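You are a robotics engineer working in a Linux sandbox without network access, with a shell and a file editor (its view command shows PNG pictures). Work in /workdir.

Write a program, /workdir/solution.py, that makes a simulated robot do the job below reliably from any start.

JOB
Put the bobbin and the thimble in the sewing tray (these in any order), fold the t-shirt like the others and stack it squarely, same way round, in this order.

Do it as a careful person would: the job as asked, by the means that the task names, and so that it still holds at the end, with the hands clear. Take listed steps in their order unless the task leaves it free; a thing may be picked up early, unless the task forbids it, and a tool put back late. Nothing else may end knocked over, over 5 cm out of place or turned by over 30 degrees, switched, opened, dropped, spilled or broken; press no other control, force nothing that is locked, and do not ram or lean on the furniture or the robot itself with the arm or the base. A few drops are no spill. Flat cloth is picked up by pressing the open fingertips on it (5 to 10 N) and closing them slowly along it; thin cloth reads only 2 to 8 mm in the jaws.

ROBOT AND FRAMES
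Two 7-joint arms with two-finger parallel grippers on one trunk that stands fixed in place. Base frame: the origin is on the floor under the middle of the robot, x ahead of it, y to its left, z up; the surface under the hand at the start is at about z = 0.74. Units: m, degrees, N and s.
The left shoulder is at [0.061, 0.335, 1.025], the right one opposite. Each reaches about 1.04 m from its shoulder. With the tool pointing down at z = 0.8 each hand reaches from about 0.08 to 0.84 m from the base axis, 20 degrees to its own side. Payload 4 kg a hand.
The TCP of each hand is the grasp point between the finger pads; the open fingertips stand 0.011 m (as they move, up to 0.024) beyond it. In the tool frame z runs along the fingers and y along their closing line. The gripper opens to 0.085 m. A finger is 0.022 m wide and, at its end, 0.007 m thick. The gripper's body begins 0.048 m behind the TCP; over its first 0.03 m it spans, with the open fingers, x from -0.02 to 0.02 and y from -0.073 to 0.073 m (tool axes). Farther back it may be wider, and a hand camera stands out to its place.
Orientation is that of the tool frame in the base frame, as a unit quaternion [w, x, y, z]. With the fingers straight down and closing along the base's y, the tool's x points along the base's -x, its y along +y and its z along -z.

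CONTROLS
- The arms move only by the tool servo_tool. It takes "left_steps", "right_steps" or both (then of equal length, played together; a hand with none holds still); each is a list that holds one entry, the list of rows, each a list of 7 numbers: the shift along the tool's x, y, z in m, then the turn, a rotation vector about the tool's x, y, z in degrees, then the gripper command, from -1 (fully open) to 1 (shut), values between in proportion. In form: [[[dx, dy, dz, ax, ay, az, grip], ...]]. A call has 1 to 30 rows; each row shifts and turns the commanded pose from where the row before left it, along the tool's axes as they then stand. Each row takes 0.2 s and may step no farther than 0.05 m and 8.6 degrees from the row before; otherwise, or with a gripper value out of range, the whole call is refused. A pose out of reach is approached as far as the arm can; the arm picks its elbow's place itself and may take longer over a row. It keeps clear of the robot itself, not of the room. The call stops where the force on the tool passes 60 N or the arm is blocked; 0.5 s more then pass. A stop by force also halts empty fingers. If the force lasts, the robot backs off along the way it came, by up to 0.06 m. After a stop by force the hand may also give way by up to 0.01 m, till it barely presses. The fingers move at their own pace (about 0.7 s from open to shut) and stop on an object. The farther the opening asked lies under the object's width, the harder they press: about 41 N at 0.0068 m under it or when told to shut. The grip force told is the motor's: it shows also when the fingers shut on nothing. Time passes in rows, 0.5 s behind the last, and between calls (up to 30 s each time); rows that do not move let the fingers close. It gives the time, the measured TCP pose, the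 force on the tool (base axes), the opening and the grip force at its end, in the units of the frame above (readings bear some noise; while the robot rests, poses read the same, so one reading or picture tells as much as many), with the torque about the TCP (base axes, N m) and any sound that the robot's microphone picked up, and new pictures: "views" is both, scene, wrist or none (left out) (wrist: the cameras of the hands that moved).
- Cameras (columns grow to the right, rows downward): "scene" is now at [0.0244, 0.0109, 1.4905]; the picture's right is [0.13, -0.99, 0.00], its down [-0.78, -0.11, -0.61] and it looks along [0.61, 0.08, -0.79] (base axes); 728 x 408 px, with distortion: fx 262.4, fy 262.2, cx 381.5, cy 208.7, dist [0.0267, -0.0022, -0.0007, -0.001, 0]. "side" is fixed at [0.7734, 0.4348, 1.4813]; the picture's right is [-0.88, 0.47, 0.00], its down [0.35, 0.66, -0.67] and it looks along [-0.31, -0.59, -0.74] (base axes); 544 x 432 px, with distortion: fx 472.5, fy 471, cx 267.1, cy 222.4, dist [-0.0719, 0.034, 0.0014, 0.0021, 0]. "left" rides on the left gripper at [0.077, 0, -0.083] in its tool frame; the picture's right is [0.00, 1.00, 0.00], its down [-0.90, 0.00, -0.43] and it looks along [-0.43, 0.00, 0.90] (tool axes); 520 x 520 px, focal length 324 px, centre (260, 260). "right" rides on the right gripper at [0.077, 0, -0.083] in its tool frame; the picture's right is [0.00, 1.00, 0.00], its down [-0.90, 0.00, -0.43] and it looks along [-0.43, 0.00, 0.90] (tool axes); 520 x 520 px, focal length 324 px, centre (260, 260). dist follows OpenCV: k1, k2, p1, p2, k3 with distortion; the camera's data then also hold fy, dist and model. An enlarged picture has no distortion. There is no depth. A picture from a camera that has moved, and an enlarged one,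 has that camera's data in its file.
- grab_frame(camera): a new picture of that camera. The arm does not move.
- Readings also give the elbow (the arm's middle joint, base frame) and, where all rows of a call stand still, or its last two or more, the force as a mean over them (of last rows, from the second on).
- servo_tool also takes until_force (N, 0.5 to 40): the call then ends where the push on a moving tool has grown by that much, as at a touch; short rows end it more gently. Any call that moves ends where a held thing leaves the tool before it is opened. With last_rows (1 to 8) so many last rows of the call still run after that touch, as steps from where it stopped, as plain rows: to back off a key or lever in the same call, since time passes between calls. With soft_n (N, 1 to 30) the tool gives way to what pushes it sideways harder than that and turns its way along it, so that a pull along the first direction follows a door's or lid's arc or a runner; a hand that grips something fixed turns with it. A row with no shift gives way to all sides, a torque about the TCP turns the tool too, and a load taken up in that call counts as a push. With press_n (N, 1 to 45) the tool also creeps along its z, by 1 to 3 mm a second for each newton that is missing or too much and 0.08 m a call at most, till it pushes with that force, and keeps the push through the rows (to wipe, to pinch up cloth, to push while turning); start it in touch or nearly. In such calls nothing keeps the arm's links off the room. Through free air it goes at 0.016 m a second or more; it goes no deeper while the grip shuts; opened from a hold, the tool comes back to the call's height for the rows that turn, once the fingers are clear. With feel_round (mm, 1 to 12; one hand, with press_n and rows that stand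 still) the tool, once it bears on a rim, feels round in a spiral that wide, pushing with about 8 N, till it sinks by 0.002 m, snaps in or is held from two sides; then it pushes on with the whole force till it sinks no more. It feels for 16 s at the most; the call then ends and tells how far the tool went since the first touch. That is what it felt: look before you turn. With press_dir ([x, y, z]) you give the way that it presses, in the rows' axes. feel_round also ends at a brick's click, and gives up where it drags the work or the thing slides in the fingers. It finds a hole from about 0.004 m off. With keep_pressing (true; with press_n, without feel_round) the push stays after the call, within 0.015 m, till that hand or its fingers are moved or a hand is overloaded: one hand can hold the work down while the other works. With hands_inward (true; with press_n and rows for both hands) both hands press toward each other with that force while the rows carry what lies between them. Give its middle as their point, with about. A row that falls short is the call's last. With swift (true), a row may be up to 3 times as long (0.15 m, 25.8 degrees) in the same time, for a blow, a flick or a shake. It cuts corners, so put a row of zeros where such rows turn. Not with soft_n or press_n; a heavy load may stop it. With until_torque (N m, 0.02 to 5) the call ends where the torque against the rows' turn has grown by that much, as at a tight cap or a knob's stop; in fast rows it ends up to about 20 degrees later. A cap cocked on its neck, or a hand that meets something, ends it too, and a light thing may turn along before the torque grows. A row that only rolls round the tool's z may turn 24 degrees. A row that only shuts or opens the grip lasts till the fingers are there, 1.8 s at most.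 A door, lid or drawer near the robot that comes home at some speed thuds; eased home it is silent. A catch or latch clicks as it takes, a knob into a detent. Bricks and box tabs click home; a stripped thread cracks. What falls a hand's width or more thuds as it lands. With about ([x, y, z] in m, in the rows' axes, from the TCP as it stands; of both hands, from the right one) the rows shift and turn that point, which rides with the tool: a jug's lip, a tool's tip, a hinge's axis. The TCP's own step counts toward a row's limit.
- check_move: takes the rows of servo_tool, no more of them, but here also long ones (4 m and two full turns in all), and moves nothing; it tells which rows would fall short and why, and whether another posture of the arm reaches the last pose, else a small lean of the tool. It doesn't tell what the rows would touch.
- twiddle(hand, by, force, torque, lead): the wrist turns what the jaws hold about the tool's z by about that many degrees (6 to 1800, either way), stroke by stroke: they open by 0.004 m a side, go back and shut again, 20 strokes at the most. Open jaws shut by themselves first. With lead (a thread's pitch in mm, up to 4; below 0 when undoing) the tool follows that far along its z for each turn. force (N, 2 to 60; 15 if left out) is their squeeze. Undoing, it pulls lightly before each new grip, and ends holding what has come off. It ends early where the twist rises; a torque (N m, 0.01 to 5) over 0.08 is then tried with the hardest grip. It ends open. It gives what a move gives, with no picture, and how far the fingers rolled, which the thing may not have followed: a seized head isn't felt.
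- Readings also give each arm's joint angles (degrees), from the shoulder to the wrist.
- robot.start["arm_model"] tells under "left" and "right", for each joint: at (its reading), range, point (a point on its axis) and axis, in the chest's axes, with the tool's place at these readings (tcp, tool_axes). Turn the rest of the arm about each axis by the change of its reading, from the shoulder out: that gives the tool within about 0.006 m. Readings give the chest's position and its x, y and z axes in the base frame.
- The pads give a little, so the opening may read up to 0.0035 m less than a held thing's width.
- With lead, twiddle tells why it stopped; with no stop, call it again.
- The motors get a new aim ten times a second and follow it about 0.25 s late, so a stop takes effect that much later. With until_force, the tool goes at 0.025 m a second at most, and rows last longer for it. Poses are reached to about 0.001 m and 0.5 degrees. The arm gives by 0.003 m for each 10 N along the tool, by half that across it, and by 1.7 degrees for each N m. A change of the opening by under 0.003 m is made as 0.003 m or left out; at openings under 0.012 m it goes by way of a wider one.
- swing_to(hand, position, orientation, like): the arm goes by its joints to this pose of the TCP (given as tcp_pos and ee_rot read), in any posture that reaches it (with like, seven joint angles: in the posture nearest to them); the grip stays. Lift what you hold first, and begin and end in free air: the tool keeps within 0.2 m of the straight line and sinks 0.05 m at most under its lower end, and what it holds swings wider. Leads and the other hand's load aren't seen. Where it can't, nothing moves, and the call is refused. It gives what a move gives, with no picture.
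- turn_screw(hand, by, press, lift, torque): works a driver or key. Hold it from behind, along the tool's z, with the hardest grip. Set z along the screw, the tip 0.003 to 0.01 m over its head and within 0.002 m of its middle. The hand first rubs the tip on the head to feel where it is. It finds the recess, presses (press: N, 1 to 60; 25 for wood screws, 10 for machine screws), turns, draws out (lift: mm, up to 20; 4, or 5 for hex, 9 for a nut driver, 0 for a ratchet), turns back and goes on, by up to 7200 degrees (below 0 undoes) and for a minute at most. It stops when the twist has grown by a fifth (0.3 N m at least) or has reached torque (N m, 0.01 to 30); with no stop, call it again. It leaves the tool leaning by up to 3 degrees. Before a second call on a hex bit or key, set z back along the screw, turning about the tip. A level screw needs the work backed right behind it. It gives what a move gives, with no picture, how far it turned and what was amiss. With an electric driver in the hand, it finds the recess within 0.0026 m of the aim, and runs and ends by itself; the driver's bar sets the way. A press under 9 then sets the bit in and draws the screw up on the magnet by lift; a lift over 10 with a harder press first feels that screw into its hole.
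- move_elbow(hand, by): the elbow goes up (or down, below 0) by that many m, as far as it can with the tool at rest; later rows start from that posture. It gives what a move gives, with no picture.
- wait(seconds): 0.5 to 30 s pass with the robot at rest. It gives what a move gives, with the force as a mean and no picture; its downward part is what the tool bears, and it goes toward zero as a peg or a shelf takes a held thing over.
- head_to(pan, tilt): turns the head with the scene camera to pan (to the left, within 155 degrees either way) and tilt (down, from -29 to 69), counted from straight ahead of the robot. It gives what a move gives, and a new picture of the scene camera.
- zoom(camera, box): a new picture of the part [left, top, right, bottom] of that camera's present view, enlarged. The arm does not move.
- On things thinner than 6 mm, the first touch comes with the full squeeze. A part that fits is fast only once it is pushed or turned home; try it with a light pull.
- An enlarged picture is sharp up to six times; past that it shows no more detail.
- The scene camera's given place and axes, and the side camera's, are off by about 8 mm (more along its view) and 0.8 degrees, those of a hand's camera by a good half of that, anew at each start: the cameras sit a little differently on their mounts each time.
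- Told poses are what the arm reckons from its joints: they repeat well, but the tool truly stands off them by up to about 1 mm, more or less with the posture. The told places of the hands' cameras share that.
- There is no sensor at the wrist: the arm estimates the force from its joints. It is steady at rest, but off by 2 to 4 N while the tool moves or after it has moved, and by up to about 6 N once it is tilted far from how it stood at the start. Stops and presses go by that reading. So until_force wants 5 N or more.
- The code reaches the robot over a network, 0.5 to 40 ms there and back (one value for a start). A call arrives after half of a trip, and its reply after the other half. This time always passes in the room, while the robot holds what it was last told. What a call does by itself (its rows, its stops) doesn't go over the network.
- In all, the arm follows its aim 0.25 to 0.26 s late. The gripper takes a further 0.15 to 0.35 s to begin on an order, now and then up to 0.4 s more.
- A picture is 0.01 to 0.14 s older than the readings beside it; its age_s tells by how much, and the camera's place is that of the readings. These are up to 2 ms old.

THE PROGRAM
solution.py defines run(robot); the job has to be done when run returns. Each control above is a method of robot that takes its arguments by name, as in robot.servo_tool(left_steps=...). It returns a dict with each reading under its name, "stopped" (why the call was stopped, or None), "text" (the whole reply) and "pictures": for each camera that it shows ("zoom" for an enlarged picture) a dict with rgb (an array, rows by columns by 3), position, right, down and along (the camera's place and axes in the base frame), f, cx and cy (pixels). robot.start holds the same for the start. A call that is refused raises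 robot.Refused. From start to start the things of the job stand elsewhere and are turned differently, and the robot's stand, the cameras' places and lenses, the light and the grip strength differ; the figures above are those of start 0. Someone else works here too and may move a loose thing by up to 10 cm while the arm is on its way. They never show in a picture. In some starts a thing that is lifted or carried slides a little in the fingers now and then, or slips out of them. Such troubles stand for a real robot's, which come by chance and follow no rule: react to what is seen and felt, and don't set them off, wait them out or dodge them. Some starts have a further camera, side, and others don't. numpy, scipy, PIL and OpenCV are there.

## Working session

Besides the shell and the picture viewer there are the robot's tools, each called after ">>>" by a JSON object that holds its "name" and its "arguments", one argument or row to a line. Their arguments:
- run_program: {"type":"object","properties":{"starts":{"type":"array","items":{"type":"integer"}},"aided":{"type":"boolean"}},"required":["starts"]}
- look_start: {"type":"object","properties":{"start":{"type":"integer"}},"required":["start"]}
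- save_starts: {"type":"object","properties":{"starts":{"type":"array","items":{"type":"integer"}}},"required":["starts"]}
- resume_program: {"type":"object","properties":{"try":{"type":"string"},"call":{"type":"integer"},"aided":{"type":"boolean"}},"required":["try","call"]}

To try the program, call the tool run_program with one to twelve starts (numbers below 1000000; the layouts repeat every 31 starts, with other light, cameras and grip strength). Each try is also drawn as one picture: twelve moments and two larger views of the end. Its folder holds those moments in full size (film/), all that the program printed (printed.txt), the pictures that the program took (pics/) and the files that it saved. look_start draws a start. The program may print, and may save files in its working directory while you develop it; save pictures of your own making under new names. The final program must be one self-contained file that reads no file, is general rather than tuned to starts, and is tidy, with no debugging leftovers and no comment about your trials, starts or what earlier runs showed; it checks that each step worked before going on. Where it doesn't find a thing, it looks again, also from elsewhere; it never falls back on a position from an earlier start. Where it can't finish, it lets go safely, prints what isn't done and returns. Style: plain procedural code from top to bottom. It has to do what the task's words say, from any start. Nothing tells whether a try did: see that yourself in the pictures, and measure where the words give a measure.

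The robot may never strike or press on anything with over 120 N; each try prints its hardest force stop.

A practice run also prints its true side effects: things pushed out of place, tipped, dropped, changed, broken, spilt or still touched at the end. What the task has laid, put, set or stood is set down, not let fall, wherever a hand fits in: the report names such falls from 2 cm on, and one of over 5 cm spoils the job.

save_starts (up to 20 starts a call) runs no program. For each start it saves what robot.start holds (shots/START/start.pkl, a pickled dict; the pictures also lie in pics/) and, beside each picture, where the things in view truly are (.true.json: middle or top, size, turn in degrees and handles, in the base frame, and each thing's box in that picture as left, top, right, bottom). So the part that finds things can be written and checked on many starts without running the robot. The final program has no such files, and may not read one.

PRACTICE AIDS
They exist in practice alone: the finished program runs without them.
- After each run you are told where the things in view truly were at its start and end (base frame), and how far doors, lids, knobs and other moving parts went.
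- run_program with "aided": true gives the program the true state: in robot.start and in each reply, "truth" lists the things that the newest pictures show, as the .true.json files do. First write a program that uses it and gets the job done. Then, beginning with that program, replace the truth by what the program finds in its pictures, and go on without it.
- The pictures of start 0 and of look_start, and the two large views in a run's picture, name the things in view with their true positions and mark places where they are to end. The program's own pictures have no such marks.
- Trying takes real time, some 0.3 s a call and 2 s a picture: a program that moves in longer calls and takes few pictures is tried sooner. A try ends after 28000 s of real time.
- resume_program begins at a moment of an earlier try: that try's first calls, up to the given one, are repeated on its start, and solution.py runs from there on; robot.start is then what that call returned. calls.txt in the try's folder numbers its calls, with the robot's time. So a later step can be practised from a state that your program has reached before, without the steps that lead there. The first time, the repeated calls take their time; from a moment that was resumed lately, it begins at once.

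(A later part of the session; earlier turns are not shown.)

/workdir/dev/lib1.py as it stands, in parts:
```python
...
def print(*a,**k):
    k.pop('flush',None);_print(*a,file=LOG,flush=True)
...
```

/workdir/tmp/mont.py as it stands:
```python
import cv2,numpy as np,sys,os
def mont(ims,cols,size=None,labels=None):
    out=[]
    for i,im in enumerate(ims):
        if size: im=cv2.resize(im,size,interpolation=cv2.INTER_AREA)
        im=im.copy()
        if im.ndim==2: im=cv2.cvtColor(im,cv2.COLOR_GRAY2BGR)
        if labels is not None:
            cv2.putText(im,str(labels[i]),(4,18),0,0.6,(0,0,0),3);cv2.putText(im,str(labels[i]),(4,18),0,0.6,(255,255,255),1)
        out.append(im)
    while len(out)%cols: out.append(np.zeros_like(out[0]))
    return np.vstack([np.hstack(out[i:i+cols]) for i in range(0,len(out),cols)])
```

>>> {"name": "run_program", "arguments": {
  "starts": [775,776,777,778,779,780,781,782,783,784,785,786]
}}

```text
start 775: the program ran to its end; ended at 438 s after 188 calls; force stops 0; side effects: none; picture: runs/074_start775/film.png
truly, at the start (base frame, m): bobbin middle [0.543, -0.034, 0.759], turned -164.0 degrees; tee tray top [0.632, 0.14, 0.744], turned 0.0 degrees; thimble middle [0.504, 0.032, 0.751], turned 64.0 degrees; baby t-shirt middle [0.728, -0.117, 0.763], its own corners (two of the hem, then the upper outer ends) [[0.775, -0.174, 0.775], [0.625, -0.151, 0.742], [0.73, -0.02, 0.741], [0.797, -0.16, 0.767]], the middle of its top edge [0.786, -0.173, 0.742], 25% lying open; reel divider middle [0.517, 0.29, 0.771], turned 0.0 degrees; end cheek middle [0.555, 0.275, 0.771], turned 0.0 degrees; reel divider middle [0.593, 0.29, 0.771], turned 0.0 degrees; reel divider middle [0.631, 0.29, 0.771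], turned 0.0 degrees; sewing tray middle [0.632, 0.14, 0.754], turned 0.0 degrees; upright holder middle [0.612, 0.29, 0.747], turned 0.0 degrees; end cheek middle [0.669, 0.275, 0.771], turned 0.0 degrees; reel divider middle [0.707, 0.29, 0.771], turned 0.0 degrees; folded baby t-shirt middle [0.737, -0.322, 0.77], turned -83.0 degrees; folded baby t-shirt middle [0.747, -0.314, 0.75], turned -86.0 degrees; guide bar middle [0.486, 0.475, 0.764], turned -180.0 degrees; rod knob middle [0.518, 0.475, 0.759], turned -180.0 degrees
truly, at the end (base frame, m): bobbin middle [0.608, 0.141, 0.763], turned -160.0 degrees; tee tray top [0.632, 0.14, 0.744], turned 0.0 degrees; thimble middle [0.659, 0.14, 0.755], turned 94.0 degrees; baby t-shirt middle [0.724, -0.325, 0.792], its own corners (two of the hem, then the upper outer ends) [[0.798, -0.28, 0.782], [0.811, -0.394, 0.782], [0.716, -0.297, 0.797], [0.721, -0.35, 0.79]], the middle of its top edge [0.811, -0.321, 0.782], 31% lying open; guide bar middle [0.486, 0.475, 0.764], turned -180.0 degrees; rod knob middle [0.518, 0.475, 0.759], turned -180.0 degrees; rod holder middle [0.517, 0.475, 0.752], turned -90.0 degrees; reel rod middle [0.55, 0.478, 0.764], turned -180.0 degrees; reel divider middle [0.517, 0.29, 0.771], turned 0.0 degrees; end cheek middle [0.555, 0.275, 0.771], turned 0.0 degrees; reel divider middle [0.593, 0.29, 0.771], turned 0.0 degrees; reel divider middle [0.631, 0.29, 0.771], turned 0.0 degrees; upright holder middle [0.612, 0.29, 0.747], turned 0.0 degrees; dispenser board middle [0.681, 0.475, 0.75], turned -90.0 degrees; end cheek middle [0.669, 0.275, 0.771], turned 0.0 degrees; folded baby t-shirt middle [0.737, -0.322, 0.77], turned -83.0 degrees

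start 776: the program ran to its end; ended at 583 s after 196 calls; force stops 0; side effects: none; picture: runs/074_start776/film.png
truly, at the start (base frame, m): bobbin middle [0.41, -0.064, 0.759], turned 29.0 degrees; tee tray top [0.532, 0.14, 0.744], turned 0.0 degrees; thimble middle [0.453, -0.006, 0.751], turned -49.0 degrees; baby t-shirt middle [0.579, -0.047, 0.763], its own corners (two of the hem, then the upper outer ends) [[0.636, -0.095, 0.775], [0.484, -0.1, 0.742], [0.563, 0.048, 0.741], [0.655, -0.077, 0.767]], the middle of its top edge [0.647, -0.092, 0.742], 25% lying open; sewing tray middle [0.532, 0.14, 0.754], turned 0.0 degrees; reel divider middle [0.531, 0.29, 0.771], turned 0.0 degrees; reel divider middle [0.493, 0.29, 0.771], turned 0.0 degrees; end cheek middle [0.569, 0.275, 0.771], turned 0.0 degrees; end cheek middle [0.455, 0.275, 0.771], turned 0.0 degrees; reel divider middle [0.607, 0.29, 0.771], turned 0.0 degrees; upright holder middle [0.512, 0.29, 0.747], turned 0.0 degrees; reel divider middle [0.417, 0.29, 0.771], turned 0.0 degrees; folded baby t-shirt middle [0.507, -0.346, 0.77], turned -66.0 degrees; folded baby t-shirt middle [0.513, -0.334, 0.75], turned -69.0 degrees; rod knob middle [0.418, 0.475, 0.759], turned -180.0 degrees; dispenser board middle [0.581, 0.475, 0.75], turned -90.0 degrees
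truly, at the end (base frame, m): bobbin middle [0.507, 0.14, 0.763], turned 88.0 degrees; tee tray top [0.532, 0.14, 0.744], turned 0.0 degrees; thimble middle [0.561, 0.141, 0.755], turned -4.0 degrees; baby t-shirt middle [0.499, -0.351, 0.791], its own corners (two of the hem, then the upper outer ends) [[0.55, -0.251, 0.773], [0.589, -0.401, 0.763], [0.49, -0.332, 0.801], [0.511, -0.384, 0.785]], the middle of its top edge [0.579, -0.322, 0.782], 32% lying open; guide bar middle [0.386, 0.475, 0.764], turned -180.0 degrees; rod knob middle [0.418, 0.475, 0.759], turned -180.0 degrees; reel rod middle [0.45, 0.478, 0.764], turned -180.0 degrees; folded baby t-shirt middle [0.507, -0.346, 0.77], turned -66.0 degrees; rod holder middle [0.417, 0.475, 0.752], turned -90.0 degrees; folded baby t-shirt middle [0.513, -0.334, 0.75], turned -69.0 degrees; reel divider middle [0.417, 0.29, 0.771], turned 0.0 degrees; end cheek middle [0.455, 0.275, 0.771], turned 0.0 degrees; reel divider middle [0.493, 0.29, 0.771], turned 0.0 degrees; reel divider middle [0.531, 0.29, 0.771], turned 0.0 degrees; dispenser board middle [0.581, 0.475, 0.75], turned -90.0 degrees; upright holder middle [0.512, 0.29, 0.747], turned 0.0 degrees

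start 777: the program ran to its end; ended at 520 s after 199 calls; force stops 0; side effects: none; picture: runs/074_start777/film.png
truly, at the start (base frame, m): bobbin middle [0.351, -0.08, 0.759], turned 168.0 degrees; tee tray top [0.432, 0.14, 0.744], turned 0.0 degrees; thimble middle [0.369, -0.288, 0.751], turned 134.0 degrees; baby t-shirt middle [0.55, -0.131, 0.763], its own corners (two of the hem, then the upper outer ends) [[0.603, -0.183, 0.775], [0.451, -0.176, 0.742], [0.541, -0.034, 0.741], [0.623, -0.167, 0.767]], the middle of its top edge [0.614, -0.18, 0.742], 25% lying open; folded baby t-shirt middle [0.496, -0.361, 0.77], turned -86.0 degrees; folded baby t-shirt middle [0.506, -0.355, 0.75], turned -88.0 degrees; sewing tray middle [0.432, 0.14, 0.754], turned 0.0 degrees; reel divider middle [0.507, 0.29, 0.771], turned 0.0 degrees; end cheek middle [0.469, 0.275, 0.771], turned 0.0 degrees; reel divider middle [0.431, 0.29, 0.771], turned 0.0 degrees; reel divider middle [0.393, 0.29, 0.771], turned 0.0 degrees; upright holder middle [0.412, 0.29, 0.747], turned 0.0 degrees; end cheek middle [0.355, 0.275, 0.771], turned 0.0 degrees; reel divider middle [0.317, 0.29, 0.771], turned 0.0 degrees
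truly, at the end (base frame, m): bobbin middle [0.406, 0.138, 0.763], turned -133.0 degrees; tee tray top [0.432, 0.14, 0.744], turned 0.0 degrees; thimble middle [0.459, 0.14, 0.755], turned 118.0 degrees; baby t-shirt middle [0.487, -0.366, 0.794], its own corners (two of the hem, then the upper outer ends) [[0.582, -0.321, 0.785], [0.567, -0.432, 0.784], [0.469, -0.342, 0.802], [0.499, -0.396, 0.786]], the middle of its top edge [0.573, -0.372, 0.784], 27% lying open; reel rod middle [0.35, 0.478, 0.764], turned -180.0 degrees; folded baby t-shirt middle [0.496, -0.361, 0.77], turned -86.0 degrees; rod knob middle [0.318, 0.475, 0.759], turned -180.0 degrees; guide bar middle [0.286, 0.475, 0.764], turned -180.0 degrees; rod holder middle [0.317, 0.475, 0.752], turned -90.0 degrees; folded baby t-shirt middle [0.506, -0.355, 0.75], turned -88.0 degrees; dispenser board middle [0.481, 0.475, 0.75], turned -90.0 degrees; reel divider middle [0.393, 0.29, 0.771], turned 0.0 degrees; reel divider middle [0.431, 0.29, 0.771], turned 0.0 degrees; end cheek middle [0.355, 0.275, 0.771], turned 0.0 degrees; reel divider middle [0.317, 0.29, 0.771], turned 0.0 degrees; end cheek middle [0.469, 0.275, 0.771], turned 0.0 degrees

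start 778: the program ran to its end; ended at 549 s after 200 calls; force stops 0; side effects: none; picture: runs/074_start778/film.png
truly, at the start (base frame, m): bobbin middle [0.308, 0.007, 0.759], turned -77.0 degrees; tee tray top [0.432, 0.14, 0.744], turned 0.0 degrees; thimble middle [0.286, -0.13, 0.751], turned 156.0 degrees; baby t-shirt middle [0.488, -0.17, 0.763], its own corners (two of the hem, then the upper outer ends) [[0.542, -0.22, 0.775], [0.39, -0.217, 0.742], [0.477, -0.073, 0.741], [0.562, -0.204, 0.767]], the middle of its top edge [0.553, -0.218, 0.742], 25% lying open; reel divider middle [0.507, 0.29, 0.771], turned 0.0 degrees; end cheek middle [0.469, 0.275, 0.771], turned 0.0 degrees; reel divider middle [0.431, 0.29, 0.771], turned 0.0 degrees; sewing tray middle [0.432, 0.14, 0.754], turned 0.0 degrees; reel divider middle [0.393, 0.29, 0.771], turned 0.0 degrees; upright holder middle [0.412, 0.29, 0.747], turned 0.0 degrees; folded baby t-shirt middle [0.492, -0.349, 0.77], turned -93.0 degrees; end cheek middle [0.355, 0.275, 0.771], turned 0.0 degrees; folded baby t-shirt middle [0.5, -0.349, 0.75], turned -96.0 degrees; reel divider middle [0.317, 0.29, 0.771], turned 0.0 degrees; dispenser board middle [0.481, 0.475, 0.75], turned -90.0 degrees; dispenser leaflet middle [0.711, 0.475, 0.873], turned -90.0 degrees
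truly, at the end (base frame, m): bobbin middle [0.405, 0.139, 0.763], turned -32.0 degrees; tee tray top [0.432, 0.14, 0.744], turned 0.0 degrees; thimble middle [0.459, 0.138, 0.755], turned -144.0 degrees; baby t-shirt middle [0.48, -0.346, 0.794], its own corners (two of the hem, then the upper outer ends) [[0.565, -0.3, 0.782], [0.559, -0.395, 0.799], [0.468, -0.345, 0.797], [0.463, -0.364, 0.787]], the middle of its top edge [0.56, -0.356, 0.782], 28% lying open; reel rod middle [0.349, 0.478, 0.764], turned -180.0 degrees; folded baby t-shirt middle [0.492, -0.349, 0.77], turned -93.0 degrees; rod knob middle [0.317, 0.475, 0.759], turned -180.0 degrees; guide bar middle [0.285, 0.475, 0.764], turned -180.0 degrees; rod holder middle [0.317, 0.475, 0.752], turned -90.0 degrees; folded baby t-shirt middle [0.5, -0.349, 0.75], turned -96.0 degrees; dispenser board middle [0.481, 0.475, 0.75], turned -90.0 degrees; reel divider middle [0.393, 0.29, 0.771], turned 0.0 degrees; reel divider middle [0.431, 0.29, 0.771], turned 0.0 degrees; end cheek middle [0.355, 0.275, 0.771], turned 0.0 degrees; reel divider middle [0.317, 0.29, 0.771], turned 0.0 degrees; end cheek middle [0.469, 0.275, 0.771], turned 0.0 degrees

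start 779: the program ran to its end; ended at 485 s after 189 calls; force stops 0; side effects: none; picture: runs/074_start779/film.png
truly, at the start (base frame, m): bobbin middle [0.612, -0.089, 0.759], turned -114.0 degrees; tee tray top [0.632, 0.09, 0.744], turned 0.0 degrees; thimble middle [0.523, 0.012, 0.751], turned -98.0 degrees; baby t-shirt middle [0.703, -0.172, 0.763], its own corners (two of the hem, then the upper outer ends) [[0.744, -0.234, 0.775], [0.597, -0.196, 0.742], [0.714, -0.076, 0.741], [0.767, -0.222, 0.767]], the middle of its top edge [0.755, -0.234, 0.742], 25% lying open; reel divider middle [0.517, 0.24, 0.771], turned 0.0 degrees; end cheek middle [0.555, 0.225, 0.771], turned 0.0 degrees; reel divider middle [0.593, 0.24, 0.771], turned 0.0 degrees; reel divider middle [0.631, 0.24, 0.771], turned 0.0 degrees; upright holder middle [0.612, 0.24, 0.747], turned 0.0 degrees; sewing tray middle [0.632, 0.09, 0.754], turned 0.0 degrees; end cheek middle [0.669, 0.225, 0.771], turned 0.0 degrees; guide bar middle [0.486, 0.425, 0.764], turned -180.0 degrees; reel divider middle [0.707, 0.24, 0.771], turned 0.0 degrees; rod knob middle [0.517, 0.425, 0.759], turned -180.0 degrees; rod holder middle [0.517, 0.425, 0.752], turned -90.0 degrees; folded baby t-shirt middle [0.609, -0.388, 0.77], turned -112.0 degrees
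truly, at the end (base frame, m): bobbin middle [0.605, 0.092, 0.763], turned -129.0 degrees; tee tray top [0.632, 0.09, 0.744], turned 0.0 degrees; thimble middle [0.659, 0.09, 0.755], turned -76.0 degrees; baby t-shirt middle [0.585, -0.383, 0.791], its own corners (two of the hem, then the upper outer ends) [[0.688, -0.377, 0.785], [0.641, -0.492, 0.772], [0.578, -0.36, 0.8], [0.564, -0.391, 0.785]], the middle of its top edge [0.666, -0.398, 0.801], 32% lying open; guide bar middle [0.486, 0.425, 0.764], turned -180.0 degrees; rod knob middle [0.517, 0.425, 0.759], turned -180.0 degrees; reel rod middle [0.55, 0.428, 0.764], turned -180.0 degrees; rod holder middle [0.517, 0.425, 0.752], turned -90.0 degrees; folded baby t-shirt middle [0.609, -0.388, 0.77], turned -112.0 degrees; reel divider middle [0.517, 0.24, 0.771], turned 0.0 degrees; folded baby t-shirt middle [0.617, -0.392, 0.75], turned -114.0 degrees; end cheek middle [0.555, 0.225, 0.771], turned 0.0 degrees; reel divider middle [0.593, 0.24, 0.771], turned 0.0 degrees; dispenser board middle [0.681, 0.425, 0.75], turned -90.0 degrees; reel divider middle [0.631, 0.24, 0.771], turned 0.0 degrees; upright holder middle [0.612, 0.24, 0.747], turned 0.0 degrees

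start 780: the program ran to its end; ended at 518 s after 215 calls; force stops 0; side effects: none; picture: runs/074_start780/film.png
truly, at the start (base frame, m): bobbin middle [0.389, -0.159, 0.759], turned -26.0 degrees; tee tray top [0.482, 0.09, 0.744], turned 0.0 degrees; thimble middle [0.386, -0.308, 0.751], turned -72.0 degrees; baby t-shirt middle [0.574, -0.179, 0.763], its own corners (two of the hem, then the upper outer ends) [[0.645, -0.2, 0.775], [0.508, -0.265, 0.742], [0.521, -0.097, 0.741], [0.656, -0.176, 0.767]], the middle of its top edge [0.654, -0.192, 0.742], 25% lying open; folded baby t-shirt middle [0.602, -0.376, 0.77], turned -87.0 degrees; sewing tray middle [0.482, 0.09, 0.754], turned 0.0 degrees; folded baby t-shirt middle [0.611, -0.371, 0.75], turned -89.0 degrees; end cheek middle [0.405, 0.225, 0.771], turned 0.0 degrees; reel divider middle [0.367, 0.24, 0.771], turned 0.0 degrees; reel divider middle [0.443, 0.24, 0.771], turned 0.0 degrees; reel divider middle [0.481, 0.24, 0.771], turned 0.0 degrees; end cheek middle [0.519, 0.225, 0.771], turned 0.0 degrees; upright holder middle [0.462, 0.24, 0.747], turned 0.0 degrees; reel divider middle [0.557, 0.24, 0.771], turned 0.0 degrees
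truly, at the end (base frame, m): bobbin middle [0.46, 0.097, 0.763], turned 31.0 degrees; tee tray top [0.484, 0.096, 0.744], turned -3.0 degrees; thimble middle [0.512, 0.095, 0.755], turned -92.0 degrees; baby t-shirt middle [0.589, -0.378, 0.791], its own corners (two of the hem, then the upper outer ends) [[0.673, -0.317, 0.785], [0.669, -0.454, 0.752], [0.573, -0.355, 0.792], [0.574, -0.395, 0.791]], the middle of its top edge [0.665, -0.367, 0.782], 31% lying open; reel rod middle [0.4, 0.428, 0.764], turned -180.0 degrees; guide bar middle [0.336, 0.425, 0.764], turned -180.0 degrees; rod knob middle [0.367, 0.425, 0.759], turned -180.0 degrees; rod holder middle [0.367, 0.425, 0.752], turned -90.0 degrees; dispenser board middle [0.531, 0.425, 0.75], turned -90.0 degrees; reel divider middle [0.367, 0.24, 0.771], turned 0.0 degrees; reel divider middle [0.443, 0.24, 0.771], turned 0.0 degrees; end cheek middle [0.405, 0.225, 0.771], turned 0.0 degrees; reel divider middle [0.481, 0.24, 0.771], turned 0.0 degrees; folded baby t-shirt middle [0.602, -0.376, 0.77], turned -87.0 degrees; upright holder middle [0.462, 0.24, 0.747], turned 0.0 degrees; end cheek middle [0.519, 0.225, 0.771], turned 0.0 degrees

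start 781: the program ran to its end; ended at 399 s after 166 calls; force stops 0; side effects: none; picture: runs/074_start781/film.png
truly, at the start (base frame, m): bobbin middle [0.608, -0.175, 0.759], turned -174.0 degrees; tee tray top [0.632, 0.04, 0.744], turned 0.0 degrees; thimble middle [0.417, -0.244, 0.751], turned 21.0 degrees; baby t-shirt middle [0.715, -0.252, 0.763], its own corners (two of the hem, then the upper outer ends) [[0.765, -0.307, 0.775], [0.614, -0.292, 0.742], [0.711, -0.155, 0.741], [0.786, -0.291, 0.767]], the middle of its top edge [0.776, -0.305, 0.742], 25% lying open; end cheek middle [0.555, 0.175, 0.771], turned 0.0 degrees; reel divider middle [0.517, 0.19, 0.771], turned 0.0 degrees; reel divider middle [0.593, 0.19, 0.771], turned 0.0 degrees; sewing tray middle [0.632, 0.04, 0.754], turned 0.0 degrees; reel divider middle [0.631, 0.19, 0.771], turned 0.0 degrees; upright holder middle [0.612, 0.19, 0.747], turned 0.0 degrees; end cheek middle [0.669, 0.175, 0.771], turned 0.0 degrees; reel divider middle [0.707, 0.19, 0.771], turned 0.0 degrees; folded baby t-shirt middle [0.781, -0.456, 0.77], turned -76.0 degrees; guide bar middle [0.486, 0.375, 0.764], turned -180.0 degrees; rod knob middle [0.517, 0.375, 0.759], turned -180.0 degrees; rod holder middle [0.517, 0.375, 0.752], turned -90.0 degrees
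truly, at the end (base frame, m): bobbin middle [0.605, 0.04, 0.763], turned 170.0 degrees; tee tray top [0.632, 0.04, 0.744], turned 0.0 degrees; thimble middle [0.657, 0.039, 0.755], turned 80.0 degrees; baby t-shirt middle [0.755, -0.456, 0.793], its own corners (two of the hem, then the upper outer ends) [[0.825, -0.407, 0.79], [0.844, -0.451, 0.782], [0.724, -0.439, 0.796], [0.777, -0.486, 0.794]], the middle of its top edge [0.842, -0.439, 0.799], 27% lying open; guide bar middle [0.486, 0.375, 0.764], turned -180.0 degrees; rod knob middle [0.517, 0.375, 0.759], turned -180.0 degrees; reel rod middle [0.55, 0.378, 0.764], turned -180.0 degrees; rod holder middle [0.517, 0.375, 0.752], turned -90.0 degrees; reel divider middle [0.517, 0.19, 0.771], turned 0.0 degrees; end cheek middle [0.555, 0.175, 0.771], turned 0.0 degrees; dispenser board middle [0.681, 0.375, 0.75], turned -90.0 degrees; reel divider middle [0.593, 0.19, 0.771], turned 0.0 degrees

start 782: the program ran to its end; ended at 502 s after 199 calls; force stops 0; side effects: none; picture: runs/074_start782/film.png
truly, at the start (base frame, m): bobbin middle [0.435, -0.226, 0.759], turned 47.0 degrees; tee tray top [0.582, 0.09, 0.744], turned 0.0 degrees; thimble middle [0.41, -0.076, 0.751], turned -172.0 degrees; baby t-shirt middle [0.593, -0.136, 0.763], its own corners (two of the hem, then the upper outer ends) [[0.627, -0.202, 0.775], [0.485, -0.148, 0.742], [0.614, -0.041, 0.741], [0.652, -0.193, 0.767]], the middle of its top edge [0.638, -0.203, 0.742], 25% lying open; end cheek middle [0.505, 0.225, 0.771], turned 0.0 degrees; reel divider middle [0.543, 0.24, 0.771], turned 0.0 degrees; sewing tray middle [0.582, 0.09, 0.754], turned 0.0 degrees; reel divider middle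 [0.581, 0.24, 0.771], turned 0.0 degrees; reel divider middle [0.467, 0.24, 0.771], turned 0.0 degrees; end cheek middle [0.619, 0.225, 0.771], turned 0.0 degrees; upright holder middle [0.562, 0.24, 0.747], turned 0.0 degrees; reel divider middle [0.657, 0.24, 0.771], turned 0.0 degrees; folded baby t-shirt middle [0.556, -0.402, 0.77], turned -75.0 degrees; folded baby t-shirt middle [0.564, -0.391, 0.75], turned -77.0 degrees; rod knob middle [0.468, 0.425, 0.759], turned -180.0 degrees; guide bar middle [0.436, 0.425, 0.764], turned -180.0 degrees
truly, at the end (base frame, m): bobbin middle [0.557, 0.091, 0.763], turned -13.0 degrees; tee tray top [0.582, 0.09, 0.744], turned 0.0 degrees; thimble middle [0.611, 0.091, 0.755], turned -128.0 degrees; baby t-shirt middle [0.548, -0.404, 0.792], its own corners (two of the hem, then the upper outer ends) [[0.613, -0.306, 0.769], [0.646, -0.461, 0.785], [0.532, -0.39, 0.79], [0.548, -0.419, 0.785]], the middle of its top edge [0.631, -0.384, 0.783], 30% lying open; guide bar middle [0.436, 0.425, 0.764], turned -180.0 degrees; rod knob middle [0.468, 0.425, 0.759], turned -180.0 degrees; reel rod middle [0.5, 0.428, 0.764], turned -180.0 degrees; rod holder middle [0.467, 0.425, 0.752], turned -90.0 degrees; folded baby t-shirt middle [0.556, -0.402, 0.77], turned -75.0 degrees; folded baby t-shirt middle [0.564, -0.391, 0.75], turned -77.0 degrees; reel divider middle [0.467, 0.24, 0.771], turned 0.0 degrees; end cheek middle [0.505, 0.225, 0.771], turned 0.0 degrees; reel divider middle [0.543, 0.24, 0.771], turned 0.0 degrees; dispenser board middle [0.631, 0.425, 0.75], turned -90.0 degrees; reel divider middle [0.581, 0.24, 0.771], turned 0.0 degrees; upright holder middle [0.562, 0.24, 0.747], turned 0.0 degrees

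start 783: the program ran to its end; ended at 407 s after 173 calls; force stops 0; side effects: none; picture: runs/074_start783/film.png
truly, at the start (base frame, m): bobbin middle [0.555, -0.222, 0.759], turned -71.0 degrees; tee tray top [0.682, 0.04, 0.744], turned 0.0 degrees; thimble middle [0.674, -0.127, 0.751], turned -154.0 degrees; baby t-shirt middle [0.751, -0.216, 0.763], its own corners (two of the hem, then the upper outer ends) [[0.813, -0.256, 0.775], [0.663, -0.28, 0.742], [0.722, -0.123, 0.741], [0.83, -0.236, 0.767]], the middle of its top edge [0.823, -0.251, 0.742], 25% lying open; reel divider middle [0.567, 0.19, 0.771], turned 0.0 degrees; end cheek middle [0.605, 0.175, 0.771], turned 0.0 degrees; reel divider middle [0.643, 0.19, 0.771], turned 0.0 degrees; reel divider middle [0.681, 0.19, 0.771], turned 0.0 degrees; upright holder middle [0.662, 0.19, 0.747], turned 0.0 degrees; sewing tray middle [0.682, 0.04, 0.754], turned 0.0 degrees; folded baby t-shirt middle [0.698, -0.453, 0.77], turned -92.0 degrees; end cheek middle [0.719, 0.175, 0.771], turned 0.0 degrees; guide bar middle [0.536, 0.375, 0.764], turned -180.0 degrees; folded baby t-shirt middle [0.706, -0.452, 0.75], turned -94.0 degrees; rod knob middle [0.567, 0.375, 0.759], turned -180.0 degrees; reel divider middle [0.757, 0.19, 0.771], turned 0.0 degrees
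truly, at the end (base frame, m): bobbin middle [0.656, 0.04, 0.763], turned -86.0 degrees; tee tray top [0.682, 0.04, 0.744], turned 0.0 degrees; thimble middle [0.709, 0.04, 0.755], turned -169.0 degrees; baby t-shirt middle [0.686, -0.452, 0.794], its own corners (two of the hem, then the upper outer ends) [[0.784, -0.432, 0.786], [0.765, -0.524, 0.783], [0.677, -0.428, 0.801], [0.7, -0.465, 0.785]], the middle of its top edge [0.768, -0.467, 0.791], 28% lying open; guide bar middle [0.536, 0.375, 0.764], turned -180.0 degrees; rod knob middle [0.567, 0.375, 0.759], turned -180.0 degrees; reel rod middle [0.6, 0.378, 0.764], turned -180.0 degrees; rod holder middle [0.567, 0.375, 0.752], turned -90.0 degrees; reel divider middle [0.567, 0.19, 0.771], turned 0.0 degrees; folded baby t-shirt middle [0.698, -0.453, 0.77], turned -92.0 degrees; folded baby t-shirt middle [0.706, -0.452, 0.75], turned -94.0 degrees; end cheek middle [0.605, 0.175, 0.771], turned 0.0 degrees

start 784: the program ran to its end; ended at 439 s after 184 calls; force stops 0; side effects: none; picture: runs/074_start784/film.png
truly, at the start (base frame, m): bobbin middle [0.456, 0.015, 0.759], turned -32.0 degrees; tee tray top [0.582, 0.14, 0.744], turned 0.0 degrees; thimble middle [0.543, -0.222, 0.751], turned -56.0 degrees; baby t-shirt middle [0.693, -0.075, 0.763], its own corners (two of the hem, then the upper outer ends) [[0.737, -0.134, 0.775], [0.589, -0.105, 0.742], [0.699, 0.022, 0.741], [0.76, -0.122, 0.767]], the middle of its top edge [0.749, -0.134, 0.742], 25% lying open; folded baby t-shirt middle [0.617, -0.397, 0.77], turned -88.0 degrees; reel divider middle [0.467, 0.29, 0.771], turned 0.0 degrees; end cheek middle [0.505, 0.275, 0.771], turned 0.0 degrees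; folded baby t-shirt middle [0.625, -0.393, 0.75], turned -91.0 degrees; reel divider middle [0.543, 0.29, 0.771], turned 0.0 degrees; reel divider middle [0.581, 0.29, 0.771], turned 0.0 degrees; sewing tray middle [0.582, 0.14, 0.754], turned 0.0 degrees; upright holder middle [0.562, 0.29, 0.747], turned 0.0 degrees; end cheek middle [0.619, 0.275, 0.771], turned 0.0 degrees; reel divider middle [0.657, 0.29, 0.771], turned 0.0 degrees
truly, at the end (base frame, m): bobbin middle [0.554, 0.138, 0.763], turned 14.0 degrees; tee tray top [0.582, 0.14, 0.744], turned 0.0 degrees; thimble middle [0.61, 0.138, 0.755], turned -71.0 degrees; baby t-shirt middle [0.608, -0.391, 0.793], its own corners (two of the hem, then the upper outer ends) [[0.663, -0.311, 0.769], [0.671, -0.438, 0.789], [0.611, -0.371, 0.795], [0.618, -0.426, 0.789]], the middle of its top edge [0.699, -0.403, 0.782], 30% lying open; guide bar middle [0.436, 0.475, 0.764], turned -180.0 degrees; rod knob middle [0.468, 0.475, 0.759], turned -180.0 degrees; reel rod middle [0.5, 0.478, 0.764], turned -180.0 degrees; rod holder middle [0.467, 0.475, 0.752], turned -90.0 degrees; reel divider middle [0.467, 0.29, 0.771], turned 0.0 degrees; end cheek middle [0.505, 0.275, 0.771], turned 0.0 degrees; folded baby t-shirt middle [0.617, -0.397, 0.77], turned -88.0 degrees; reel divider middle [0.543, 0.29, 0.771], turned 0.0 degrees; folded baby t-shirt middle [0.625, -0.393, 0.75], turned -91.0 degrees; reel divider middle [0.581, 0.29, 0.771], turned 0.0 degrees; upright holder middle [0.562, 0.29, 0.747], turned 0.0 degrees; dispenser board middle [0.631, 0.475, 0.75], turned -90.0 degrees

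start 785: the program ran to its end; ended at 273 s after 108 calls; force stops 0; side effects: none; picture: runs/074_start785/film.png
truly, at the start (base frame, m): bobbin middle [0.403, -0.148, 0.759], turned 141.0 degrees; tee tray top [0.528, -0.16, 0.744], turned 96.0 degrees; thimble middle [0.466, -0.418, 0.751], turned 80.0 degrees; baby t-shirt middle [0.596, -0.386, 0.763], its own corners (two of the hem, then the upper outer ends) [[0.665, -0.414, 0.775], [0.522, -0.465, 0.742], [0.551, -0.299, 0.741], [0.678, -0.391, 0.767]], the middle of its top edge [0.674, -0.407, 0.742], 25% lying open; reel divider middle [0.543, 0.04, 0.771], turned 0.0 degrees; end cheek middle [0.505, 0.025, 0.771], turned 0.0 degrees; reel divider middle [0.581, 0.04, 0.771], turned 0.0 degrees; end cheek middle [0.619, 0.025, 0.771], turned 0.0 degrees; reel divider middle [0.467, 0.04, 0.771], turned 0.0 degrees; upright holder middle [0.562, 0.04, 0.747], turned 0.0 degrees; reel divider middle [0.657, 0.04, 0.771], turned 0.0 degrees; sewing tray middle [0.528, -0.16, 0.754], turned 96.0 degrees; rod knob middle [0.468, 0.225, 0.759], turned -180.0 degrees; guide bar middle [0.436, 0.225, 0.764], turned -180.0 degrees; rod holder middle [0.467, 0.225, 0.752], turned -90.0 degrees; dispenser board middle [0.631, 0.225, 0.75], turned -90.0 degrees
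truly, at the end (base frame, m): bobbin middle [0.526, -0.131, 0.763], turned -137.0 degrees; tee tray top [0.528, -0.16, 0.744], turned 96.0 degrees; thimble middle [0.531, -0.187, 0.755], turned 12.0 degrees; baby t-shirt middle [0.501, -0.39, 0.749], its own corners (two of the hem, then the upper outer ends) [[0.609, -0.526, 0.753], [0.569, -0.549, 0.751], [0.48, -0.328, 0.747], [0.438, -0.325, 0.763]], the middle of its top edge [0.423, -0.259, 0.742], 55% lying open; reel rod middle [0.5, 0.228, 0.764], turned -180.0 degrees; guide bar middle [0.436, 0.225, 0.764], turned -180.0 degrees; rod knob middle [0.468, 0.225, 0.759], turned -180.0 degrees; rod holder middle [0.467, 0.225, 0.752], turned -90.0 degrees; folded baby t-shirt middle [0.651, -0.605, 0.77], turned -56.0 degrees; folded baby t-shirt middle [0.654, -0.597, 0.75], turned -58.0 degrees; sewing tray middle [0.528, -0.16, 0.754], turned 96.0 degrees; dispenser board middle [0.631, 0.225, 0.75], turned -90.0 degrees
Stopped, as the work is out of the arms' safe reach. Not done: fold the t-shirt; stack it squarely.

start 786: the program ran to its end; ended at 542 s after 207 calls; force stops 0; side effects: none; picture: runs/074_start786/film.png
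truly, at the start (base frame, m): bobbin middle [0.382, -0.12, 0.759], turned -58.0 degrees; tee tray top [0.532, 0.14, 0.744], turned 0.0 degrees; thimble middle [0.388, 0.051, 0.751], turned 49.0 degrees; baby t-shirt middle [0.539, -0.112, 0.763], its own corners (two of the hem, then the upper outer ends) [[0.592, -0.163, 0.775], [0.441, -0.158, 0.742], [0.529, -0.015, 0.741], [0.613, -0.147, 0.767]], the middle of its top edge [0.603, -0.161, 0.742], 25% lying open; folded baby t-shirt middle [0.573, -0.334, 0.77], turned -117.0 degrees; folded baby t-shirt middle [0.581, -0.336, 0.75], turned -120.0 degrees; sewing tray middle [0.532, 0.14, 0.754], turned 0.0 degrees; end cheek middle [0.455, 0.275, 0.771], turned 0.0 degrees; reel divider middle [0.417, 0.29, 0.771], turned 0.0 degrees; reel divider middle [0.493, 0.29, 0.771], turned 0.0 degrees; reel divider middle [0.531, 0.29, 0.771], turned 0.0 degrees; end cheek middle [0.569, 0.275, 0.771], turned 0.0 degrees; upright holder middle [0.512, 0.29, 0.747], turned 0.0 degrees; reel divider middle [0.607, 0.29, 0.771], turned 0.0 degrees
truly, at the end (base frame, m): bobbin middle [0.563, 0.166, 0.763], turned 22.0 degrees; tee tray top [0.532, 0.142, 0.744], turned 1.0 degrees; thimble middle [0.569, 0.129, 0.753], turned -60.0 degrees; baby t-shirt middle [0.554, -0.328, 0.794], its own corners (two of the hem, then the upper outer ends) [[0.632, -0.337, 0.782], [0.604, -0.39, 0.787], [0.55, -0.303, 0.797], [0.559, -0.357, 0.789]], the middle of its top edge [0.633, -0.371, 0.782], 26% lying open; guide bar middle [0.386, 0.475, 0.764], turned -180.0 degrees; rod knob middle [0.418, 0.475, 0.759], turned -180.0 degrees; reel rod middle [0.45, 0.478, 0.764], turned -180.0 degrees; rod holder middle [0.417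, 0.475, 0.752], turned -90.0 degrees; reel divider middle [0.417, 0.29, 0.771], turned 0.0 degrees; folded baby t-shirt middle [0.573, -0.334, 0.77], turned -117.0 degrees; end cheek middle [0.455, 0.275, 0.771], turned 0.0 degrees; reel divider middle [0.493, 0.29, 0.771], turned 0.0 degrees; folded baby t-shirt middle [0.581, -0.336, 0.75], turned -120.0 degrees; reel divider middle [0.531, 0.29, 0.771], turned 0.0 degrees; dispenser board middle [0.581, 0.475, 0.75], turned -90.0 degrees; upright holder middle [0.512, 0.29, 0.747], turned 0.0 degrees
```

```bash
cd /workdir; python3 -c "
from PIL import Image
im=Image.open('runs/074_start775/film.png');print(im.size)"; ls runs/074_start775 runs/074_start775/film; ls runs/074_start775/pics | tail -8; tail -3 runs/074_start775/calls.txt | cut -c1-200; cat tmp/g.py | head -40
```

```text
(1280, 1000)
runs/074_start775:
calls.txt
film
film.png
pics
printed.txt
solution.py

runs/074_start775/film:
00_0s.png
01_28s.png
02_56s.png
03_83s.png
04_106s.png
05_126s.png
06_164s.png
07_192s.png
08_241s.png
09_310s.png
10_385s.png
11_438s.png
183_right.json
183_right.png
185_right.json
185_right.png
221_right.json
221_right.png
223_right.json
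223_right.png
183 434.3 s swing_to
184 435.0 s servo_tool
185 438.0 s swing_to
import sys; sys.path.insert(0,'/workdir/tmp')
from mont import *
import glob,re
# g.py run starts patterns size cols
sz=int(sys.argv[4]);ims=[];lab=[];pats=sys.argv[3].split(',')
runs=sorted(glob.glob(f'/workdir/runs/{sys.argv[1]}_*'),key=lambda r:int(r.split('start')[-1]))
if sys.argv[2]!='all': runs=[f'/workdir/runs/{sys.argv[1]}_start{s}' for s in sys.argv[2].split(',')]
for r in runs:
  for p in pats:
    for q in p.split('|'):
      fs=sorted(glob.glob(f'{r}/{q.rstrip("^")}.jpg'),key=lambda f:int(([0]+re.findall(r'(\d+)\.jpg',f))[-1]))
      if fs: break
    ims.append(cv2.resize(cv2.imread(fs[0 if q[-1]=='^' else -1]),(sz,sz),interpolation=cv2.INTER_AREA) if fs else np.zeros((sz,sz,3),np.uint8));lab.append(r.split('start')[-1] if p==pats[0] else '')
cv2.imwrite('/workdir/tmp/a.png',mont(ims,int(sys.argv[5]) if len(sys.argv)>5 else len(pats),None,lab))
```

View /workdir/runs/074_start785/film.png

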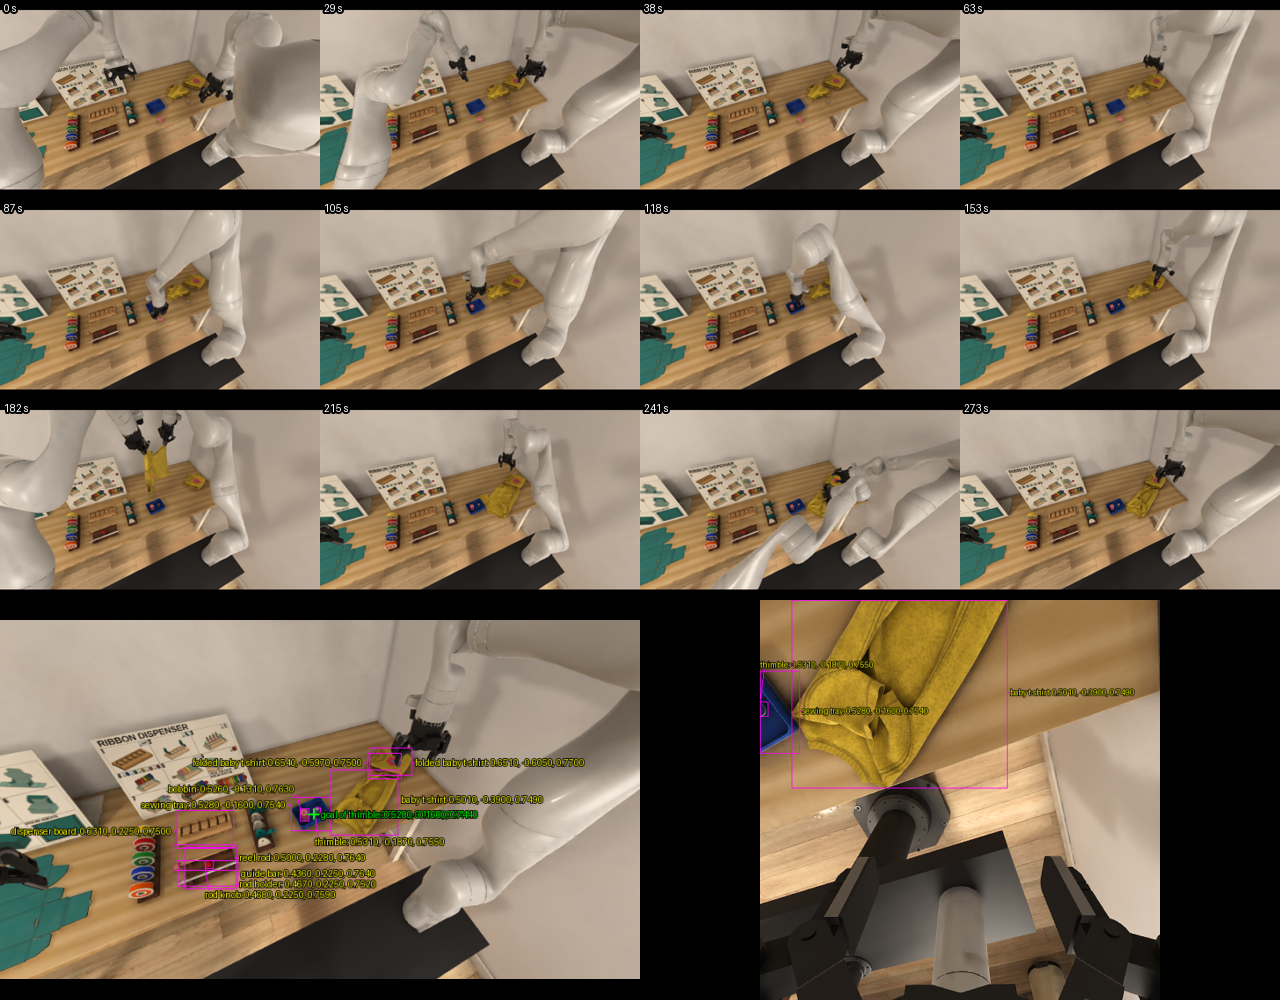

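```bash
cd /workdir; cat > tmp/fin.py <<'EOF'
import sys,glob,json,re,cv2,numpy as np
sys.path.insert(0,'/workdir/tmp')
from mont import *
# fin.py run starts size cols  -> last two wrist pictures of each try
runs=sorted(glob.glob(f'/workdir/runs/{sys.argv[1]}_*'),key=lambda r:int(r.split('start')[-1]))
if sys.argv[2]!='all': runs=[f'/workdir/runs/{sys.argv[1]}_start{s}' for s in sys.argv[2].split(',')]
sz=int(sys.argv[3]);ims=[];lab=[]
for r in runs:
    fs=sorted([f for f in glob.glob(r+'/pics/*.png') if 'scene' not in f and 'side' not in f],key=lambda f:int(f.split('/')[-1].split('_')[0]))[-2:]
    for f in fs:
        im=cv2.imread(f)[55:335,120:400]
        ims.append(cv2.resize(im,(sz,sz),interpolation=cv2.INTER_CUBIC));lab.append(r.split('start')[-1])
cv2.imwrite('/workdir/tmp/a.png',mont(ims,int(sys.argv[4]),None,lab))
EOF
python3 tmp/fin.py 074 all 280 6; cat runs/074_start775/pics/223_right.json | head -c 600
```

```text
{"position": [0.7373, -0.3806, 1.0737], "right": [0.0273, -0.9839, -0.1769], "down": [-0.9645, -0.0724, 0.2542], "along": [-0.2629, 0.1637, -0.9508], "f": 323.5, "cx": 260.0, "cy": 260.0, "age_s": 0.139}
```

View /workdir/tmp/a.png

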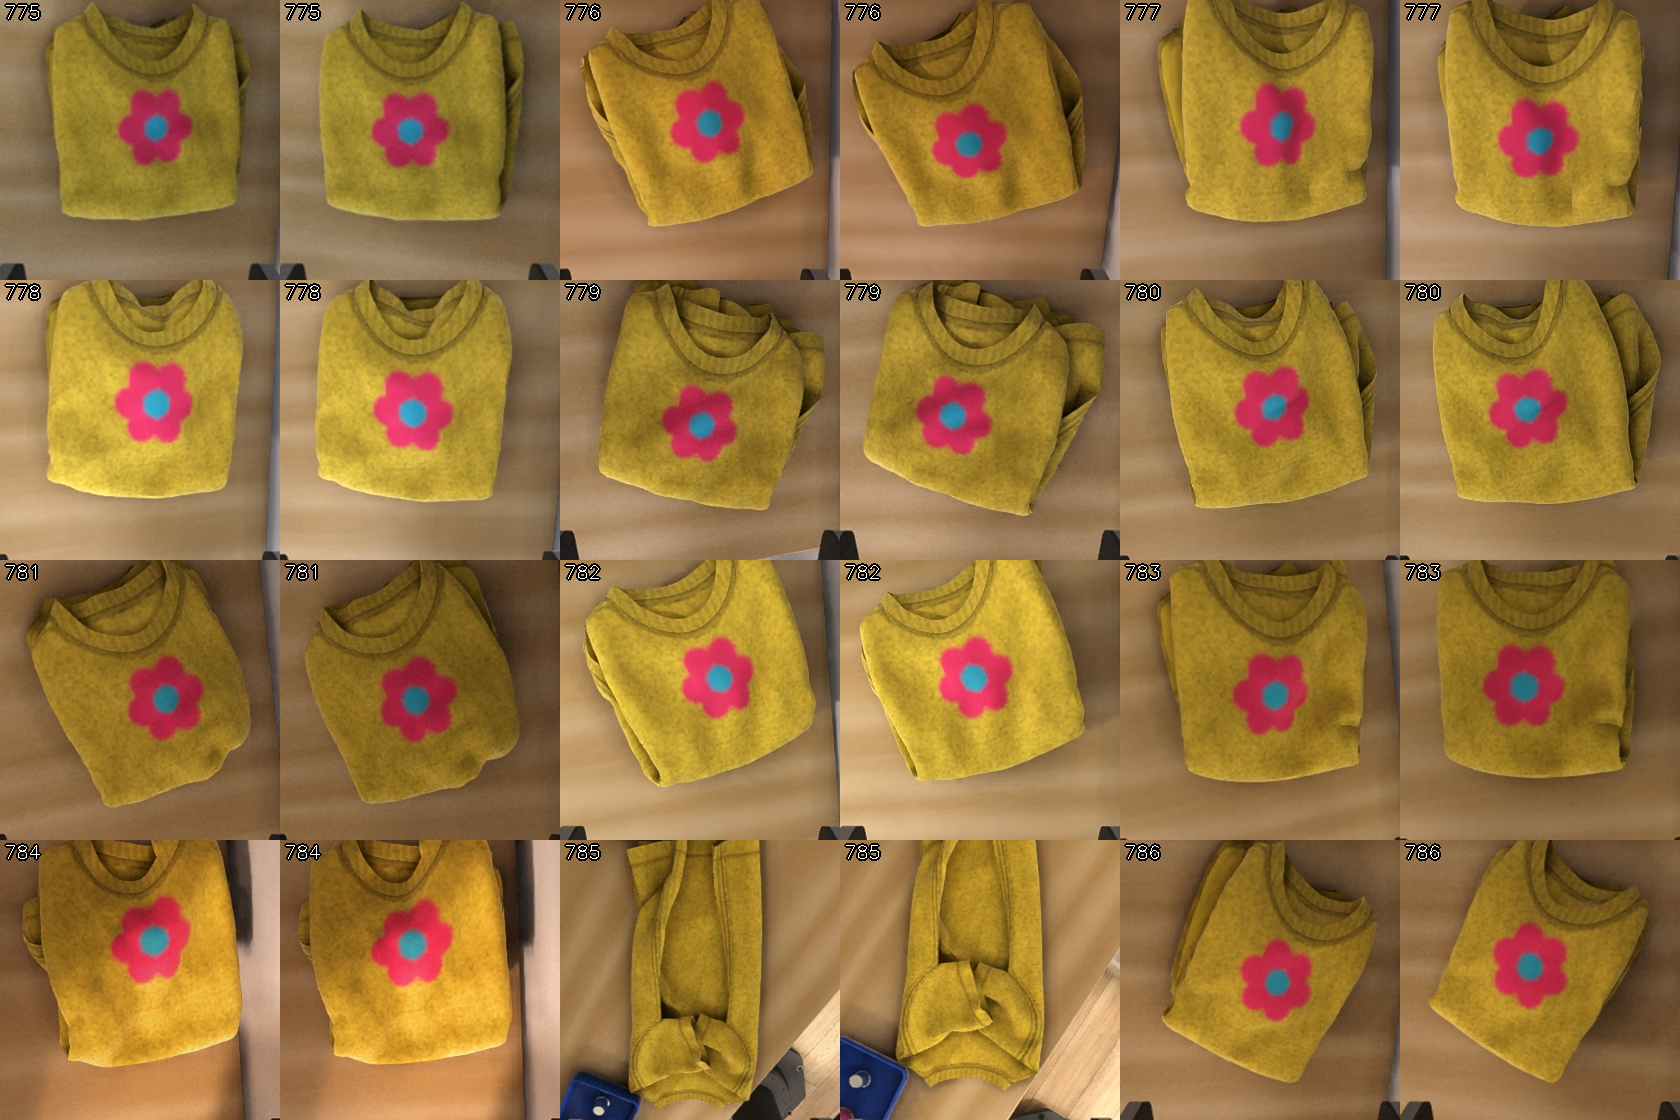

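```bash
cd /workdir; cat runs/074_start785/printed.txt | cut -c1-300; ls runs/074_start779/pics | grep png | tr '\n' ' '; echo; grep -n "def trace_end" -A32 dev/hooks.py | cut -c1-220; cat bx.sh; cat tmp/at.py | head -20
```

```text
Stopped, as the work is out of the arms' safe reach. Not done: fold the t-shirt; stack it squarely.
000_left.png 000_right.png 000_scene.png 000_side.png 005_left.png 008_left.png 012_left.png 016_right.png 017_scene.png 020_right.png 024_right.png 028_right.png 032_right.png 036_right.png 040_right.png 053_left.png 057_left.png 069_left.png 073_right.png 076_right.png 102_right.png 106_right.png 128_right.png 131_right.png 145_right.png 148_right.png 171_right.png 174_right.png 177_right.png 180_right.png 219_right.png 222_right.png 
65:def trace_end(robot,tag='end'):
66-    c,a,size=state['pile'];vs=[]
67-    for d in(a+90,a-90): vs+=look(robot,c,0.33,None,10*heading(d),'right')
68-    t=thing('baby t-shirt');trace('END',t and {k:t[k] for k in t if k in('corners','top_z','neck')},'real %.0f'%(time.time()-state['t0']))
69-    if DRY: return
70-    box=along_edges(np.array([c+i*size[0]/2*heading(a)+j*size[1]/2*heading(a+90) for i,j in((1,1),(-1,1),(-1,-1),(1,-1))]),0.002)
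71-    im=topview(vs[::-1],c,0.14,0.28/480,0.06,[(box,(255,0,0))],a);cv2.imwrite(tag+'.jpg',im);cv2.imwrite(tag+'H.jpg',heat(dev_relief(vs,c,0.14,0.0012,a)-0.04,len(im)))
72-JL=None if DRY else open('joints.txt','w')
73-def trace_note(r):
74-    if DRY: return
75-    print('%.1f'%r['time'],*[fmt(np.array(r[h+k],float).round(d)) for h in HANDS for k,d in(('_joint angles',0),('_tcp_pos',3),('_wrist_force',0),('_opening',4))],(r.get('stopped') or '')[:90],file=JL,flush=True)
76-    if r.get('stopped') and 'as much as was asked' not in r['stopped']: trace('STOP',r['stopped'][:110],*[np.array(r[h+'_joint angles']).round() for h in HANDS],*[np.array(r[h+'_wrist_force']).round() for h in HANDS])
77-
78-def snap(robot,c,half=0.15):
79-    if DRY: return
80-    state['k']=state.get('k',0)+1
81-    for cam in('side','scene'):
82-        if cam not in robot.start['pictures']: continue
83-        v=view_of(robot.start,cam);u=project(v,c);h=half*v['lens'][0,0]/((c-v['position'])@v['axes'][:,2]);H,W=v['rgb'].shape[:2];h=min(h,H/2-1);u=np.clip(u,[h,h],[W-h,H-h])
84-        cv2.imwrite('m%s%02d.jpg'%(cam,state['k']),cv2.resize(robot.zoom(camera=cam,box=[int(u[0]-h),int(u[1]-h),int(u[0]+h),int(u[1]+h)])['pictures']['zoom']['rgb'][...,::-1],(400,400),interpolation=cv2.INTER_AREA))
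85-def filmed(robot,goals,step,at):
86-    if not T('film',0): return carry(robot,goals,step)
87-    first=0
88-    for k in at:
89-        ok=carry(robot,stretch_of(goals,first,k+1),step);first=k+1
90-        c=np.mean([here(h)[:3] for h in goals],0);c[2]=max(c[2]-0.06,0.78);snap(robot,c)
91-        if not ok: return ok
92-    return ok
93-
94-def shot(robot,hand):
95-    if DRY or hand not in T('shots',()): return
96-    state['s']=state.get('s',0)+1
97-    cv2.imwrite('p%02d.jpg'%state['s'],robot.grab_frame(camera=hand)['pictures'][hand]['rgb'][220:480,130:390,::-1])
#!/bin/sh
cd /workdir
./build.sh; cat dev/exp.py dev/xrun.py >> solution.py; echo "XT=$1" >> solution.py
# call numbers at the looks of runs
import sys,glob,re
for a in sys.argv[2:]:
    d='/workdir/runs/%s_start%s'%(sys.argv[1],a);C=[(int(l.split()[0]),float(l.split()[1])) for l in open(d+'/calls.txt') if l[0].isdigit()]
    o=[]
    for l in open(d+'/log.txt'):
        m=re.match(r'(\d+) (heap|side-1|side1|strip|bundle|pile moved) ',l)
        if m: o.append('%s:%d'%(m[2],max(n for n,t in C if t<=int(m[1])+0.5)))
    print(a,*o)
```

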